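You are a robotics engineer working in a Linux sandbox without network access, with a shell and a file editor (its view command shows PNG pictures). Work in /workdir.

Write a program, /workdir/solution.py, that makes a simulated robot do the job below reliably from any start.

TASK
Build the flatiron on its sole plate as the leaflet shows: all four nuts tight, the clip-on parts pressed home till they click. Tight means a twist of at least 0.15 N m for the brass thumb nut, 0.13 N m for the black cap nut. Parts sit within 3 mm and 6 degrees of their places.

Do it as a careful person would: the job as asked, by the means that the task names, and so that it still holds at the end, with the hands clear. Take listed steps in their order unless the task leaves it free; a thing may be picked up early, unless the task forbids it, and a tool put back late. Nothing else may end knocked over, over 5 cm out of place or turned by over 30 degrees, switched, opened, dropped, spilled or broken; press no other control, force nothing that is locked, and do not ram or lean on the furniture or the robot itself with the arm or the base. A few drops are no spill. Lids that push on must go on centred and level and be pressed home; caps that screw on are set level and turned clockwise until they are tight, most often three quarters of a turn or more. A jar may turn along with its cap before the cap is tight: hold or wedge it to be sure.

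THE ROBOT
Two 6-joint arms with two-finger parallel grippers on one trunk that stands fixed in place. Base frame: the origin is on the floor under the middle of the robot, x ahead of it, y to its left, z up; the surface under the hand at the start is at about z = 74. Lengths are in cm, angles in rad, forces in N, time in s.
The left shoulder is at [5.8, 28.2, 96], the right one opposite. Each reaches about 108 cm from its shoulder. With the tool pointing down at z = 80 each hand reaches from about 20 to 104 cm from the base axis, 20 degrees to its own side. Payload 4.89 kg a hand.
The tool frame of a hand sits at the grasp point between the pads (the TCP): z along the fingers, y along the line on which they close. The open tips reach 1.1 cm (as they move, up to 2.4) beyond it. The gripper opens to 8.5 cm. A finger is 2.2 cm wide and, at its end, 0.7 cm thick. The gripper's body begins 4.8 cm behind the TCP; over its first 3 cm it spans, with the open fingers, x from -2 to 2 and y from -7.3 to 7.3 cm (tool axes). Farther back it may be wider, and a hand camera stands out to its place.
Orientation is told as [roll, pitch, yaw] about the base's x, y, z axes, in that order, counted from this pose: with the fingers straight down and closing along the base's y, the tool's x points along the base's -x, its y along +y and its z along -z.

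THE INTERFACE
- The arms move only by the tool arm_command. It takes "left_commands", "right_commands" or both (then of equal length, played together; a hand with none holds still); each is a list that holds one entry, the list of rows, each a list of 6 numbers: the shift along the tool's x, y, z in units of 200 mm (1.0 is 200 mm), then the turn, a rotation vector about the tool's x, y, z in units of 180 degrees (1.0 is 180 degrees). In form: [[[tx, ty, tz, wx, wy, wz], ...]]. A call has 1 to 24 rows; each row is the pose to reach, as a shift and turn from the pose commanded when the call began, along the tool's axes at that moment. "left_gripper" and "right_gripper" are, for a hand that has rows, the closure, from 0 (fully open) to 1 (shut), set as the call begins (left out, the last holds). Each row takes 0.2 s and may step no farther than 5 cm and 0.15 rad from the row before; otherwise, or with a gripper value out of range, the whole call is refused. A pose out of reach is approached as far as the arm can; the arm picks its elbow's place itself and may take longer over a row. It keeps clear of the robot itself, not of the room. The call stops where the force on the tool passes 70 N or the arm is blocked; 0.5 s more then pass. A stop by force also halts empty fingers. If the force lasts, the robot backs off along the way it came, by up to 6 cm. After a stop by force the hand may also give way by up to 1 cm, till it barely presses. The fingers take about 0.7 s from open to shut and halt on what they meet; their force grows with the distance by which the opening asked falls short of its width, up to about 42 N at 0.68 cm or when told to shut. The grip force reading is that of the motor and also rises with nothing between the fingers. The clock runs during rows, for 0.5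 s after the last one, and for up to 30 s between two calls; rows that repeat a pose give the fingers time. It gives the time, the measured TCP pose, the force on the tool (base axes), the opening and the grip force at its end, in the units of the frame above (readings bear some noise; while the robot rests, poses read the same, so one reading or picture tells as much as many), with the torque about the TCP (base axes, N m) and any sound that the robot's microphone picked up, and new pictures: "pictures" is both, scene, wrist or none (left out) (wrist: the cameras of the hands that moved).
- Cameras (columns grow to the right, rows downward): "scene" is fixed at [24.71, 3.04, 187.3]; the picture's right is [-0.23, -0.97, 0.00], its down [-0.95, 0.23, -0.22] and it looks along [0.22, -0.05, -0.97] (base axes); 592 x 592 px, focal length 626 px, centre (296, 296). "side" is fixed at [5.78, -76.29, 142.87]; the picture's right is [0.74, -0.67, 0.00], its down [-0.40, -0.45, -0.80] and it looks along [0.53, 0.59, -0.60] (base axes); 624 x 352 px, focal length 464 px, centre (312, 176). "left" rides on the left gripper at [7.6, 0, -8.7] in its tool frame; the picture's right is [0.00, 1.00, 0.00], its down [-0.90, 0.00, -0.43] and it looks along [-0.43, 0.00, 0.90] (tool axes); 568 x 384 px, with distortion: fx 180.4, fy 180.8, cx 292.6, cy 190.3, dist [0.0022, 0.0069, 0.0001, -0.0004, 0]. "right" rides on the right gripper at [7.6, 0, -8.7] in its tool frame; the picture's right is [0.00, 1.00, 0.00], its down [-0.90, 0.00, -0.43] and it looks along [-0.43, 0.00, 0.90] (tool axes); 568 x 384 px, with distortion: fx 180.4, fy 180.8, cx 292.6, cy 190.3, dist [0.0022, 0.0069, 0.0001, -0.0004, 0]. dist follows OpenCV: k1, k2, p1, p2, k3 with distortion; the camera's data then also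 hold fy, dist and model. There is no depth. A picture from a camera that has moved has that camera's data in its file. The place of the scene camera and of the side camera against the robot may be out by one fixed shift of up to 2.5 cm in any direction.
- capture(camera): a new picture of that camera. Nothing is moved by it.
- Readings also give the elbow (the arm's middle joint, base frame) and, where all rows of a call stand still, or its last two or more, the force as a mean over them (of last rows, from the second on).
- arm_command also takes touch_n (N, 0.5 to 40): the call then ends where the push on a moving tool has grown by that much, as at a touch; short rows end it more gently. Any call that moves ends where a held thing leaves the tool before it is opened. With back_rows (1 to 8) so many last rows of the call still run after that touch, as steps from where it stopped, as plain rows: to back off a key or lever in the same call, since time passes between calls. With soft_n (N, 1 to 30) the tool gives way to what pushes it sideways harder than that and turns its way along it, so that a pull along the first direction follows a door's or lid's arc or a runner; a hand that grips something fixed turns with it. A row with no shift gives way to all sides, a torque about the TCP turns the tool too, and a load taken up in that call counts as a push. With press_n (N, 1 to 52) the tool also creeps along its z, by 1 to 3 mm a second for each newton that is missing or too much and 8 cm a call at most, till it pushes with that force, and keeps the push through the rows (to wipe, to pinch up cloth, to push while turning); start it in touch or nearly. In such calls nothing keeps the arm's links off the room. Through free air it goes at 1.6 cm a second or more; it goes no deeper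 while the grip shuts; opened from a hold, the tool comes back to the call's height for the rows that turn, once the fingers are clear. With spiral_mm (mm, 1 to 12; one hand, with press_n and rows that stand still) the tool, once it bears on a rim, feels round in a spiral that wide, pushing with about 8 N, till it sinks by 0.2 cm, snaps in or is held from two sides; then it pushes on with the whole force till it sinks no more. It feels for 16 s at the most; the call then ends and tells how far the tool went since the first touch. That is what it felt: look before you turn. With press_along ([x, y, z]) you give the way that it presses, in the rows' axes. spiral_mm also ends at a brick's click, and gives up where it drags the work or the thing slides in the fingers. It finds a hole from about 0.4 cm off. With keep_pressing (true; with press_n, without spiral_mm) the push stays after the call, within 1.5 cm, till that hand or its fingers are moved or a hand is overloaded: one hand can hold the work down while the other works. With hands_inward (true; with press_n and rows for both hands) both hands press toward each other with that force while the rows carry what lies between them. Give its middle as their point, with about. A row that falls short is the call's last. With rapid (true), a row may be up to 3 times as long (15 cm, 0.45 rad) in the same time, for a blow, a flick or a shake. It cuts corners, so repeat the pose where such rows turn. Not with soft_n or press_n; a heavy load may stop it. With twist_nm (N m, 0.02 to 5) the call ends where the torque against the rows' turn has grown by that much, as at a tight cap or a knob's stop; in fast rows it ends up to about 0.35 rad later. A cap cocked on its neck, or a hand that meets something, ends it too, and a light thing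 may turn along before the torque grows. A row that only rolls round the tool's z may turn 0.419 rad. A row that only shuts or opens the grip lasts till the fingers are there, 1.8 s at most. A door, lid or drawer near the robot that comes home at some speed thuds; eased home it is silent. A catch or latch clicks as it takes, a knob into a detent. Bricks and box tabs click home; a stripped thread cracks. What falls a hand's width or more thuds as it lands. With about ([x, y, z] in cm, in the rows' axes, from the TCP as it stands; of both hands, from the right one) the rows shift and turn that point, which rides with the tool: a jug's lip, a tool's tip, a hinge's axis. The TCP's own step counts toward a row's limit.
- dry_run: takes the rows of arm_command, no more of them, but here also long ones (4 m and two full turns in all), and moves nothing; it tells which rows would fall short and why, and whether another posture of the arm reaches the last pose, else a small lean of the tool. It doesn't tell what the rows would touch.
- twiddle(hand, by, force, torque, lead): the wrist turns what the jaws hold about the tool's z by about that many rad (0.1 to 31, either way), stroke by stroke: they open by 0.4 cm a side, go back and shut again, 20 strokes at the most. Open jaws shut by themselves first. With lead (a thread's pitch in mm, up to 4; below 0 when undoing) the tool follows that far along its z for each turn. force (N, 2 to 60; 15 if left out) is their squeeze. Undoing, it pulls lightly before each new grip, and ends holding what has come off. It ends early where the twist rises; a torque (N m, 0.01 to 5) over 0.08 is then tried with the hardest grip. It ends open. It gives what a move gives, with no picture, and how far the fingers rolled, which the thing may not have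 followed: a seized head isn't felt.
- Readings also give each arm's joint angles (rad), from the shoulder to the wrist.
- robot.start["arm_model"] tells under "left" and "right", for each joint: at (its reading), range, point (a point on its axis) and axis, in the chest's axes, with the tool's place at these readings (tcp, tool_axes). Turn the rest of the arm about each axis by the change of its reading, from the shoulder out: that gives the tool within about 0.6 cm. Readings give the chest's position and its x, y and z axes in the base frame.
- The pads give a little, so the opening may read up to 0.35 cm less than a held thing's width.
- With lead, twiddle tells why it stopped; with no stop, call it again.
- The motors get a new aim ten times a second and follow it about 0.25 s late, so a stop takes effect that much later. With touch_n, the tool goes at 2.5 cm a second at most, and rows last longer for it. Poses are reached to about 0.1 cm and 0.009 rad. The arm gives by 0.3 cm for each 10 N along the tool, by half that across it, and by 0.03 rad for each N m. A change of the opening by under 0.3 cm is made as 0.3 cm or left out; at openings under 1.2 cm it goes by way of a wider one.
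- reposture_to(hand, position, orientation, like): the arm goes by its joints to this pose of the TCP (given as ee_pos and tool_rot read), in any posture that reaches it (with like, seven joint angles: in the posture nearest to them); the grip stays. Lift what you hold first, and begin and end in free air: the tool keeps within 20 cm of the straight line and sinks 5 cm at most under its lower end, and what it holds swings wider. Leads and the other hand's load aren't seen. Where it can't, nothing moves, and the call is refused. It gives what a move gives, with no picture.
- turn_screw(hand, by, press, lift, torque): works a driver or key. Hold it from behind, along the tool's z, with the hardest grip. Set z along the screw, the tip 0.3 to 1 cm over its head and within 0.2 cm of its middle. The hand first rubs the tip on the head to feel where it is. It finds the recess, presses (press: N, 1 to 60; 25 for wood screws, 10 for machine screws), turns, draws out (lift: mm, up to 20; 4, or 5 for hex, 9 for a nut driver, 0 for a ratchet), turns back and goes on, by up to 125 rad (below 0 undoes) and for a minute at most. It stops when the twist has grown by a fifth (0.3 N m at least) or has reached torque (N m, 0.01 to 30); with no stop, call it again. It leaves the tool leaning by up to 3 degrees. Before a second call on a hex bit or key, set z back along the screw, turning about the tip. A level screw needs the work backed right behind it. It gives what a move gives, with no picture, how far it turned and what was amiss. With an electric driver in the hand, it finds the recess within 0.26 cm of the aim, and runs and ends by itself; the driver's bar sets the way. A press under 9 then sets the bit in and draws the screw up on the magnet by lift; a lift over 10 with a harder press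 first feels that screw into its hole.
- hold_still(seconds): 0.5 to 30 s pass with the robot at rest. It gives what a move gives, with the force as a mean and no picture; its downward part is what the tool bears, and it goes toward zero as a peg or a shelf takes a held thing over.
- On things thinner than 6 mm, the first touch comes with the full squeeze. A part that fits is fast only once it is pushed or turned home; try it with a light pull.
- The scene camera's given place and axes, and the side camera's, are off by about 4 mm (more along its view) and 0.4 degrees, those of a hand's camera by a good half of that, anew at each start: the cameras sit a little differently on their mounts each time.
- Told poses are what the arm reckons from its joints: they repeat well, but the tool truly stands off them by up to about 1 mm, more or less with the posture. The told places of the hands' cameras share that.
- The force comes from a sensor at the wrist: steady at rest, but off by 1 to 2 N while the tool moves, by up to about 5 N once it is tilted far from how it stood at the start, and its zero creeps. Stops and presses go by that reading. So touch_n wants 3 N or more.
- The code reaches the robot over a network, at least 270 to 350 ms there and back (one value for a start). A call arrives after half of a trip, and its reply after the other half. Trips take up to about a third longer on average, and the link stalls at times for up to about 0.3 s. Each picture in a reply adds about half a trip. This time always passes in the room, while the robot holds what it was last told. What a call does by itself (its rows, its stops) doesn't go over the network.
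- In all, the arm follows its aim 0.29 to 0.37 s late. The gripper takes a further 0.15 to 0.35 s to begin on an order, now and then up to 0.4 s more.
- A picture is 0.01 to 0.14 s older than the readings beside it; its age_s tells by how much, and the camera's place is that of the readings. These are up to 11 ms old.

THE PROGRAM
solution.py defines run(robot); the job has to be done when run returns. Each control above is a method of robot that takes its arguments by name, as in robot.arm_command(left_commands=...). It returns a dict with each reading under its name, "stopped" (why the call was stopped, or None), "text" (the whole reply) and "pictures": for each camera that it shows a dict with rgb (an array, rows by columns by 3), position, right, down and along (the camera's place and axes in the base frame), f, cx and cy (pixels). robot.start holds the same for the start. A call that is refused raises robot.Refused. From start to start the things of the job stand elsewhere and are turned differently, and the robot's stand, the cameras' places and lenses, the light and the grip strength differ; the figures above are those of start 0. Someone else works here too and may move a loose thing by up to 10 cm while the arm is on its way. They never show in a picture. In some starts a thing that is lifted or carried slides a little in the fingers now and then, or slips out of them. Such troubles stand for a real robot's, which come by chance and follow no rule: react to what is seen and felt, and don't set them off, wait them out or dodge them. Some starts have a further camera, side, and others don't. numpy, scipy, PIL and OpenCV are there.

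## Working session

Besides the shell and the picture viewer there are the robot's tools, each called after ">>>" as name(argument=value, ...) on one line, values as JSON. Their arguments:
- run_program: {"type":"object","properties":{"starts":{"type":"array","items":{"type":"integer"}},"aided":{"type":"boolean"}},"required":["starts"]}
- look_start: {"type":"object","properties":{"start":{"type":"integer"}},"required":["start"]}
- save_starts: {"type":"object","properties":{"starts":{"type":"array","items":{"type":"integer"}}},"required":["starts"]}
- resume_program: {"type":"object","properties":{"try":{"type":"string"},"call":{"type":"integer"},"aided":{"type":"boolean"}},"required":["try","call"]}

Start 0 reads:
t: 0.0
left_ee_pos: [52.5, 27.84, 105.43]
left_tool_rot: [0.0, 0.0, 0.0]
left_wrist_force: [0.0, 0.0, 0.0]
left_torque: [0.0, 0.0, 0.0]
left_gripper_width: 8.53
left_grip_force: 0.0
left_joint angles: [0.017, -0.035, 0.0, 1.833, 1.799, 1.571, 0.017]
left_elbow: [4.51, 41.29, 138.49]
right_ee_pos: [68.43, -26.43, 101.56]
right_tool_rot: [0.0, 0.0, 0.0]
right_wrist_force: [0.0, 0.0, 0.0]
right_torque: [0.0, 0.0, 0.0]
right_gripper_width: 8.53
right_grip_force: 0.1
right_joint angles: [0.035, 0.361, 0.0, 1.468, 1.829, 1.571, 0.035]
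right_elbow: [21.02, -40.78, 135.79]
chest position: [0.01, -0.0, 95.99]
chest axes: [[1.0, 0.0, 0.0], [0.0, 1.0, 0.0], [0.0, 0.0, 1.0]]
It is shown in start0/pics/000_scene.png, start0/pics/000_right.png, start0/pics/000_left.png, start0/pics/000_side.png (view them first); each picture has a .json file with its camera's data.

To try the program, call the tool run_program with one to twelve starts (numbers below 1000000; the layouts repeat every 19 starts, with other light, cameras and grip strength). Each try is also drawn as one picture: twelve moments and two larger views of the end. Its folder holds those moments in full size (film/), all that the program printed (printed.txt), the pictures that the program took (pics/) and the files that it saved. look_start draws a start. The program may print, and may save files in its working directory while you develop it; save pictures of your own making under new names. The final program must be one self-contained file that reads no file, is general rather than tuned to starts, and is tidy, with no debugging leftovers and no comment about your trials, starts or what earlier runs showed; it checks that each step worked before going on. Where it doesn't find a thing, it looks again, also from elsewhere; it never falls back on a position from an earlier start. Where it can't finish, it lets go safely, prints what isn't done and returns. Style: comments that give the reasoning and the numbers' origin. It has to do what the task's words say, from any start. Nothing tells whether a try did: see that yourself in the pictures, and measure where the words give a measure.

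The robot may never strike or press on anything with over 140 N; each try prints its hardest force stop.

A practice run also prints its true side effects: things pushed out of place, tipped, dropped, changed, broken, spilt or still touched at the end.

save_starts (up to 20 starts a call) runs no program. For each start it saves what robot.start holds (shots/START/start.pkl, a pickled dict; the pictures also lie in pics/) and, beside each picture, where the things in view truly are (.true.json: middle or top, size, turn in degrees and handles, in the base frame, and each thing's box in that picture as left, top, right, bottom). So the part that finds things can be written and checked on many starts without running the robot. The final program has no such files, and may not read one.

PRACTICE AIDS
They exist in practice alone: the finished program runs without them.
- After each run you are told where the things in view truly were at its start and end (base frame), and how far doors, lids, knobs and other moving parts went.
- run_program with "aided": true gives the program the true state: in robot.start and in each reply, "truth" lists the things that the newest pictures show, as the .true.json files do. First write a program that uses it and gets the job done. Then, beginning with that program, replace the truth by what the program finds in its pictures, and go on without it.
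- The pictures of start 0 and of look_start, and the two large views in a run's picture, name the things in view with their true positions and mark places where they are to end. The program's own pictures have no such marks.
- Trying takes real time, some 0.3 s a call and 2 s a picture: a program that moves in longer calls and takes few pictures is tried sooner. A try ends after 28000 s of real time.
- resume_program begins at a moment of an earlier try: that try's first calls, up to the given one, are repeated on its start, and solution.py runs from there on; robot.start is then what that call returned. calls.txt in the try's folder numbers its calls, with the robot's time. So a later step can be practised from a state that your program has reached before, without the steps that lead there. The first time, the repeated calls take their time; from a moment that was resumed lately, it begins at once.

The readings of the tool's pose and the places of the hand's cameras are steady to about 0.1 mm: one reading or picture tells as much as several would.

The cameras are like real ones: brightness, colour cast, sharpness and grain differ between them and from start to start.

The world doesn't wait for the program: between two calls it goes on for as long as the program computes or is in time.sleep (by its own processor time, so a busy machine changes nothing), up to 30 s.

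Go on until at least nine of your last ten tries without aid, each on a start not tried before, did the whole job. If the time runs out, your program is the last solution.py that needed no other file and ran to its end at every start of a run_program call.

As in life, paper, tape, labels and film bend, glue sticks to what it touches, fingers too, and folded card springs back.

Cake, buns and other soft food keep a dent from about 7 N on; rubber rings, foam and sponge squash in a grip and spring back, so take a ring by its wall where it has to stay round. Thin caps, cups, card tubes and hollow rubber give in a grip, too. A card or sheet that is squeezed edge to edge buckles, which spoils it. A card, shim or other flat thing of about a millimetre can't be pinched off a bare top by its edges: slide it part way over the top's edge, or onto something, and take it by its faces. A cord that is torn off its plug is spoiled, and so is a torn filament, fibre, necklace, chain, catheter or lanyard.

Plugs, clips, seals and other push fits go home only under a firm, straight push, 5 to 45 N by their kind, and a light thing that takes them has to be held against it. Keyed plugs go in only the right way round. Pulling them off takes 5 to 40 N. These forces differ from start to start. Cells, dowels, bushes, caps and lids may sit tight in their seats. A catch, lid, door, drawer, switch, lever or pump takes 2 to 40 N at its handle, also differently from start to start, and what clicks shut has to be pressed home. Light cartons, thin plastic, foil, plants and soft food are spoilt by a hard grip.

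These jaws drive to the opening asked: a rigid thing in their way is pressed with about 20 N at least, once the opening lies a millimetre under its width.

```bash
cd /workdir; ls -laR . | head -60; cat start0/pics/*.json; nproc; free -g; python3 -V; python3 -c "import cv2, scipy, numpy; print(cv2.__version__, scipy.__version__, numpy.__version__)"
```

```text
.:
total 16
drwxr-xr-x  4 agent agent 4096 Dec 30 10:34 .
drwxr-xr-x 22 root  root  4096 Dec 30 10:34 ..
drwxr-xr-x  2 agent agent 4096 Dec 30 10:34 pics
drwxr-xr-x  3 agent agent 4096 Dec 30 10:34 start0

./pics:
total 8
drwxr-xr-x 2 agent agent 4096 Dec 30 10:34 .
drwxr-xr-x 4 agent agent 4096 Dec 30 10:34 ..

./start0:
total 12
drwxr-xr-x 3 agent agent 4096 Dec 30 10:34 .
drwxr-xr-x 4 agent agent 4096 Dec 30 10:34 ..
drwxr-xr-x 2 agent agent 4096 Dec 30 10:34 pics

./start0/pics:
total 1524
drwxr-xr-x 2 agent agent   4096 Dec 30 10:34 .
drwxr-xr-x 3 agent agent   4096 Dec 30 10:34 ..
-rw-r--r-- 1 agent agent    270 Jan  1  1970 000_left.json
-rw-r--r-- 1 agent agent 337466 Jan  1  1970 000_left.png
-rw-r--r-- 1 agent agent    265 Jan  1  1970 000_right.json
-rw-r--r-- 1 agent agent 283695 Jan  1  1970 000_right.png
-rw-r--r-- 1 agent agent    193 Jan  1  1970 000_scene.json
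-rw-r--r-- 1 agent agent 557330 Jan  1  1970 000_scene.png
-rw-r--r-- 1 agent agent    196 Jan  1  1970 000_side.json
-rw-r--r-- 1 agent agent 345646 Jan  1  1970 000_side.png
{"position": [44.9, 27.78, 114.04], "right": [-0.0004, 1.0, 0.0002], "down": [0.9021, 0.0003, 0.4315], "along": [0.4315, 0.0003, -0.9021], "f": 180.4, "cx": 292.6, "cy": 190.3, "fy": 180.8, "dist": [0.0022, 0.0069, 0.0001, -0.0004, 0], "model": "radial", "age_s": 0.039}{"position": [60.8, -26.38, 110.33], "right": [0.0, 1.0, -0.0003], "down": [0.9025, 0.0, 0.4306], "along": [0.4306, -0.0002, -0.9025], "f": 180.4, "cx": 292.6, "cy": 190.3, "fy": 180.8, "dist": [0.0022, 0.0069, 0.0001, -0.0004, 0], "model": "radial", "age_s": 0.05}{"position": [24.71, 3.04, 187.3], "right": [-0.2335, -0.9724, 0.0], "down": [-0.9479, 0.2276, -0.2229], "along": [0.2167, -0.052, -0.9748], "f": 625.8, "cx": 296.0, "cy": 296.0, "age_s": 0.03}{"position": [5.78, -76.29, 142.87], "right": [0.7426, -0.6697, 0.0], "down": [-0.4046, -0.4486, -0.7969], "along": [0.5337, 0.5918, -0.6041], "f": 464.3, "cx": 312.0, "cy": 176.0, "age_s": 0.022}2
               total        used        free      shared  buff/cache   available
Mem:               3           0           3           0           0           3
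Swap:              0           0           0
Python 3.13.15
4.12.0 1.16.1 2.3.5
```

View /workdir/start0/pics/000_scene.png

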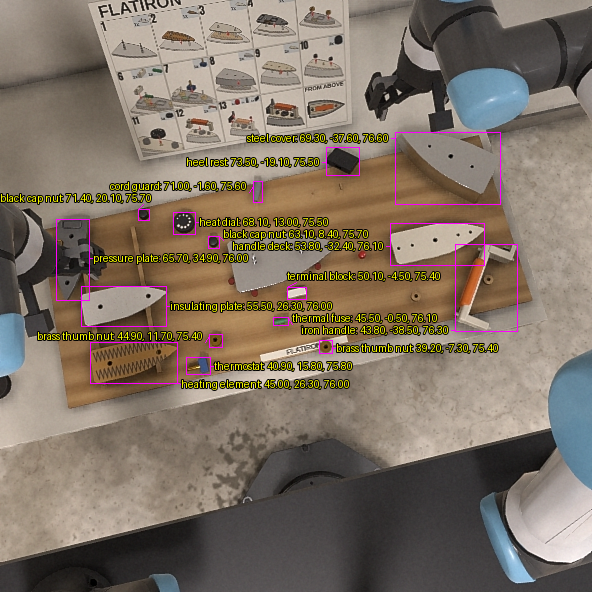

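View /workdir/start0/pics/000_right.png

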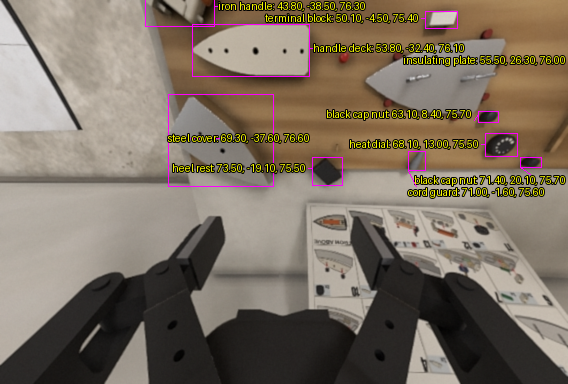

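View /workdir/start0/pics/000_left.png

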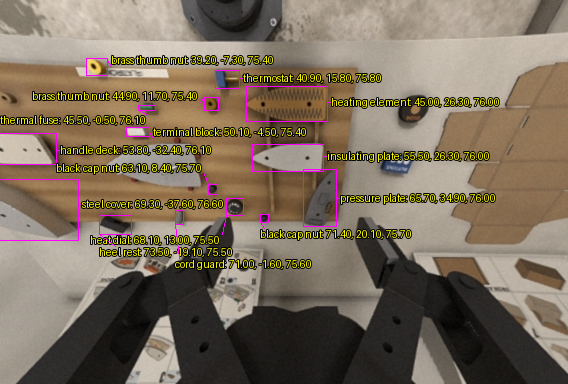

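View /workdir/start0/pics/000_side.png

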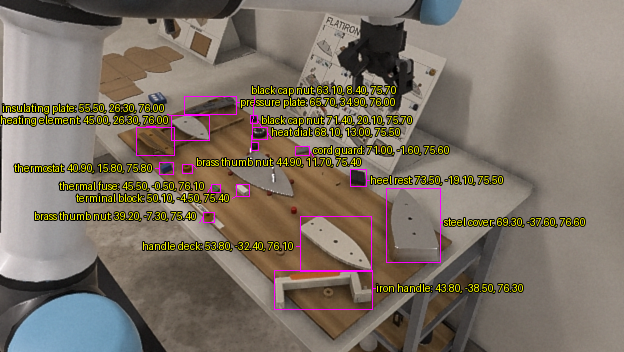

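>>> save_starts(starts=[0,1,2,3,4,5,6,7,8,9,10,11,12,13,14,15,16,17,18])

```text
shots/0: start.pkl, pics/000_scene.true.json, pics/000_right.true.json, pics/000_left.true.json, pics/000_side.true.json
shots/1: start.pkl, pics/000_scene.true.json, pics/000_right.true.json, pics/000_left.true.json, pics/000_side.true.json
shots/2: start.pkl, pics/000_scene.true.json, pics/000_right.true.json, pics/000_left.true.json, pics/000_side.true.json
shots/3: start.pkl, pics/000_scene.true.json, pics/000_right.true.json, pics/000_left.true.json, pics/000_side.true.json
shots/4: start.pkl, pics/000_scene.true.json, pics/000_right.true.json, pics/000_left.true.json, pics/000_side.true.json
shots/5: start.pkl, pics/000_scene.true.json, pics/000_right.true.json, pics/000_left.true.json, pics/000_side.true.json
shots/6: start.pkl, pics/000_scene.true.json, pics/000_right.true.json, pics/000_left.true.json, pics/000_side.true.json
shots/7: start.pkl, pics/000_scene.true.json, pics/000_right.true.json, pics/000_left.true.json, pics/000_side.true.json
shots/8: start.pkl, pics/000_scene.true.json, pics/000_right.true.json, pics/000_left.true.json, pics/000_side.true.json
shots/9: start.pkl, pics/000_scene.true.json, pics/000_right.true.json, pics/000_left.true.json, pics/000_side.true.json
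shots/10: start.pkl, pics/000_scene.true.json, pics/000_right.true.json, pics/000_left.true.json, pics/000_side.true.json
shots/11: start.pkl, pics/000_scene.true.json, pics/000_right.true.json, pics/000_left.true.json, pics/000_side.true.json
shots/12: start.pkl, pics/000_scene.true.json, pics/000_right.true.json, pics/000_left.true.json, pics/000_side.true.json
shots/13: start.pkl, pics/000_scene.true.json, pics/000_right.true.json, pics/000_left.true.json, pics/000_side.true.json
shots/14: start.pkl, pics/000_scene.true.json, pics/000_right.true.json, pics/000_left.true.json, pics/000_side.true.json
shots/15: start.pkl, pics/000_scene.true.json, pics/000_right.true.json, pics/000_left.true.json, pics/000_side.true.json
shots/16: start.pkl, pics/000_scene.true.json, pics/000_right.true.json, pics/000_left.true.json, pics/000_side.true.json
shots/17: start.pkl, pics/000_scene.true.json, pics/000_right.true.json, pics/000_left.true.json, pics/000_side.true.json
shots/18: start.pkl, pics/000_scene.true.json, pics/000_right.true.json, pics/000_left.true.json, pics/000_side.true.json
```

```bash
cd /workdir; ls shots/0 shots/0/pics; cat shots/0/pics/000_scene.true.json; python3 -c "
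import pickle
s=pickle.load(open('shots/0/start.pkl','rb'))
for k,v in s.items():
    if k=='pictures':
        for c,p in v.items(): print(c,{a:(b if a!='rgb' else b.shape) for a,b in p.items()})
    else: print(k,v)
"
```

```text
shots/0:
pics
start.pkl

shots/0/pics:
000_left.json
000_left.png
000_left.true.json
000_right.json
000_right.png
000_right.true.json
000_scene.json
000_scene.png
000_scene.true.json
000_side.json
000_side.png
000_side.true.json
{"time_s": 0.0, "things": [{"name": "heating element", "centre": [45.0, 26.3, 76.0], "size": [15.2, 6.0, 0.4], "yaw": -90.0, "tilt": 0, "foot_top_z": [75.8, 76.2], "box": [90, 342, 177, 383]}, {"name": "insulating plate", "centre": [55.5, 26.3, 76.0], "size": [15.2, 6.0, 0.4], "yaw": -90.0, "tilt": 0, "foot_top_z": [75.8, 76.2], "box": [81, 286, 166, 326]}, {"name": "pressure plate", "centre": [65.7, 34.9, 76.0], "size": [15.2, 6.0, 1.2], "yaw": 166.0, "tilt": 11, "foot_top_z": [74.5, 77.5], "box": [56, 219, 89, 300]}, {"name": "steel cover", "centre": [69.3, -37.6, 76.6], "size": [19.6, 9.7, 3.5], "yaw": 49.0, "tilt": 0, "foot_top_z": [74.9, 78.4], "box": [395, 132, 500, 204]}, {"name": "handle deck", "centre": [53.8, -32.4, 76.1], "size": [17.4, 6.0, 0.7], "yaw": -90.0, "tilt": 0, "foot_top_z": [75.8, 76.5], "box": [390, 223, 484, 265]}, {"name": "brass thumb nut", "centre": [39.2, -7.3, 75.4], "size": [2.2, 2.2, 1.1], "yaw": 138.0, "tilt": 0, "foot_top_z": [74.9, 76.0], "box": [319, 340, 332, 353]}, {"name": "brass thumb nut", "centre": [44.9, 11.7, 75.4], "size": [2.2, 2.2, 1.1], "yaw": 41.0, "tilt": 0, "foot_top_z": [74.9, 76.0], "box": [209, 334, 222, 347]}, {"name": "thermal fuse", "centre": [45.5, -0.5, 76.1], "size": [2.6, 0.9, 0.9], "yaw": -90.0, "tilt": 0, "foot_top_z": [75.7, 76.6], "box": [273, 317, 288,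 325]}, {"name": "terminal block", "centre": [50.1, -4.5, 75.4], "size": [1.1, 3.4, 1.4], "yaw": 25.0, "tilt": 90, "foot_top_z": [74.9, 76.0], "box": [287, 287, 306, 299]}, {"name": "thermostat", "centre": [40.9, 15.8, 75.8], "size": [2.6, 1.8, 3.8], "yaw": -178.0, "tilt": 90, "foot_top_z": [74.9, 76.7], "box": [186, 357, 210, 374]}, {"name": "black cap nut", "centre": [71.4, 20.1, 75.7], "size": [1.9, 1.9, 1.6], "yaw": -3.0, "tilt": 0, "foot_top_z": [74.9, 76.5], "box": [138, 209, 149, 220]}, {"name": "black cap nut", "centre": [63.1, 8.4, 75.7], "size": [1.9, 1.9, 1.6], "yaw": -90.0, "tilt": 0, "foot_top_z": [74.9, 76.5], "box": [208, 236, 219, 248]}, {"name": "heat dial", "centre": [68.1, 13.0, 75.5], "size": [4.0, 4.0, 1.3], "yaw": 52.0, "tilt": 0, "foot_top_z": [74.9, 76.2], "box": [173, 212, 195, 234]}, {"name": "iron handle", "centre": [43.8, -38.5, 76.3], "size": [16.9, 2.8, 6.8], "yaw": 145.0, "tilt": 90, "foot_top_z": [74.9, 77.7], "box": [455, 244, 517, 331]}, {"name": "heel rest", "centre": [73.5, -19.1, 75.5], "size": [1.4, 5.4, 3.6], "yaw": 0.0, "tilt": 100, "foot_top_z": [74.0, 77.0], "box": [326, 147, 359, 175]}, {"name": "cord guard", "centre": [71.0, -1.6, 75.6], "size": [1.6, 1.6, 3.6], "yaw": 85.0, "tilt": 97, "foot_top_z": [74.3, 76.8], "box": [253, 181, 262, 202]}]}stopped None
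text t: 0.0
left_ee_pos: [52.5, 27.84, 105.43]
left_tool_rot: [0.0, 0.0, 0.0]
left_wrist_force: [0.0, 0.0, 0.0]
left_torque: [0.0, 0.0, 0.0]
left_gripper_width: 8.53
left_grip_force: 0.0
left_joint angles: [0.017, -0.035, 0.0, 1.833, 1.799, 1.571, 0.017]
left_elbow: [4.51, 41.29, 138.49]
right_ee_pos: [68.43, -26.43, 101.56]
right_tool_rot: [0.0, 0.0, 0.0]
right_wrist_force: [0.0, 0.0, 0.0]
right_torque: [0.0, 0.0, 0.0]
right_gripper_width: 8.53
right_grip_force: 0.1
right_joint angles: [0.035, 0.361, 0.0, 1.468, 1.829, 1.571, 0.035]
right_elbow: [21.02, -40.78, 135.79]
chest position: [0.01, -0.0, 95.99]
chest axes: [[1.0, 0.0, 0.0], [0.0, 1.0, 0.0], [0.0, 0.0, 1.0]]
t 0.0
left_ee_pos [52.5, 27.84, 105.43]
left_tool_rot [0.0, 0.0, 0.0]
left_wrist_force [0.0, 0.0, 0.0]
left_torque [0.0, 0.0, 0.0]
left_gripper_width 8.53
left_grip_force 0.0
left_joint angles [0.017, -0.035, 0.0, 1.833, 1.799, 1.571, 0.017]
left_elbow [4.51, 41.29, 138.49]
right_ee_pos [68.43, -26.43, 101.56]
right_tool_rot [0.0, 0.0, 0.0]
right_wrist_force [0.0, 0.0, 0.0]
right_torque [0.0, 0.0, 0.0]
right_gripper_width 8.53
right_grip_force 0.1
right_joint angles [0.035, 0.361, 0.0, 1.468, 1.829, 1.571, 0.035]
right_elbow [21.02, -40.78, 135.79]
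chest position [0.01, -0.0, 95.99]
chest axes [[1.0, 0.0, 0.0], [0.0, 1.0, 0.0], [0.0, 0.0, 1.0]]
scene {'position': array([ 24.71,   3.04, 187.3 ]), 'right': array([-0.2335, -0.9724,  0.    ]), 'down': array([-0.9479,  0.2276, -0.2229]), 'along': array([ 0.2167, -0.052 , -0.9748]), 'f': 625.8, 'cx': 296.0, 'cy': 296.0, 'age_s': 0.03, 'rgb': (592, 592, 3)}
right {'position': array([ 60.8 , -26.38, 110.33]), 'right': array([ 0.e+00,  1.e+00, -3.e-04]), 'down': array([0.9025, 0.    , 0.4306]), 'along': array([ 4.306e-01, -2.000e-04, -9.025e-01]), 'f': 180.4, 'cx': 292.6, 'cy': 190.3, 'fy': 180.8, 'dist': array([ 0.0022,  0.0069,  0.0001, -0.0004,  0.    ]), 'model': 'radial', 'age_s': 0.05, 'rgb': (384, 568, 3)}
left {'position': array([ 44.9 ,  27.78, 114.04]), 'right': array([-4.e-04,  1.e+00,  2.e-04]), 'down': array([9.021e-01, 3.000e-04, 4.315e-01]), 'along': array([ 4.315e-01,  3.000e-04, -9.021e-01]), 'f': 180.4, 'cx': 292.6, 'cy': 190.3, 'fy': 180.8, 'dist': array([ 0.0022,  0.0069,  0.0001, -0.0004,  0.    ]), 'model': 'radial', 'age_s': 0.039, 'rgb': (384, 568, 3)}
side {'position': array([  5.78, -76.29, 142.87]), 'right': array([ 0.7426, -0.6697,  0.    ]), 'down': array([-0.4046, -0.4486, -0.7969]), 'along': array([ 0.5337,  0.5918, -0.6041]), 'f': 464.3, 'cx': 312.0, 'cy': 176.0, 'age_s': 0.022, 'rgb': (352, 624, 3)}
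arm_model {'left': {'at': [0.01693, -0.03438, 0.0, 1.83312, 1.79909, 1.57149, 0.01728], 'range': [[-2.96706, 2.96706], [-1.65806, 1.95477], [0.0, 0.0], [0.03491, 2.86234], [-1.15192, 4.76475], [-2.96706, 2.96706], [-3.05433, 3.05433]], 'point': [[6.0, 42.0, 0.0], [5.77, 28.2, 0.0], [5.77, 28.2, 0.0], [4.53, 41.32, 42.47], [42.71, 40.68, 33.62], [42.49, 27.98, 33.62], [52.5, 27.82, 23.62]], 'axis': [[0.0, 0.0, -1.0], [0.017, 0.9999, 0.0], [0.0, 0.0, 0.0], [0.017, 0.9999, 0.0], [-0.017, -0.9999, 0.0], [0.9999, -0.017, 0.0004], [-0.0004, -0.0007, 1.0]], 'slides': [False, False, False, False, False, False, False], 'tcp': [52.5, 27.82, 9.42], 'tool_axes': [[-1.0, -0.0003, -0.0004], [-0.0003, 1.0, 0.0007], [0.0004, 0.0007, -1.0]]}, 'right': {'at': [0.03491, 0.36163, 0.0, 1.46695, 1.82841, 1.5708, 0.03508], 'range': [[-2.96706, 2.96706], [-1.65806, 1.95477], [0.0, 0.0], [0.03491, 2.86234], [-1.15192, 4.76475], [-2.96706, 2.96706], [-3.05433, 3.05433]], 'point': [[6.0, -42.0, 0.0], [5.52, -28.21, 0.0], [5.52, -28.21, 0.0], [21.0, -40.78, 39.75], [58.88, -39.45, 29.76], [58.44, -26.76, 29.76], [68.43, -26.41, 19.76]], 'axis': [[0.0, 0.0, 1.0], [-0.0349, 0.9994, 0.0], [0.0, 0.0, 0.0], [-0.0349, 0.9994, 0.0], [0.0349, -0.9994, 0.0], [-0.9994, -0.0349, 0.0001], [-0.0001, -0.0001, -1.0]], 'slides': [False, False, False, False, False, False, False], 'tcp': [68.43, -26.42, 5.55], 'tool_axes': [[-1.0, 0.0001, 0.0001], [0.0001, 1.0, -0.0001], [-0.0001, -0.0001, -1.0]]}}
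```

```bash
cd /workdir; mkdir -p v; cat > up.py <<'E'
import sys, cv2
# up.py in out scale [x0 y0 x1 y1]
a=sys.argv
im=cv2.imread(a[1]); s=float(a[3])
if len(a)>4:
    x0,y0,x1,y1=map(int,a[4:8]); im=im[y0:y1,x0:x1]
cv2.imwrite(a[2],cv2.resize(im,None,fx=s,fy=s,interpolation=cv2.INTER_CUBIC))
E
python3 up.py shots/0/pics/000_scene.png v/a.png 5 80 0 370 170
python3 up.py shots/0/pics/000_scene.png v/b.png 3 30 110 550 430
python3 - <<'E'
import cv2,numpy as np
ims=[cv2.resize(cv2.imread(f'shots/{i}/pics/000_scene.png'),(480,480),interpolation=cv2.INTER_AREA) for i in range(19)]
ims.append(ims[0]*0)
cv2.imwrite('v/c.png',np.vstack([np.hstack(ims[r*4:r*4+4]) for r in range(3)]))
cv2.imwrite('v/d.png',np.vstack([np.hstack(ims[r*4:r*4+4]) for r in range(3,5)]))
E
```

```text
(no output)
```

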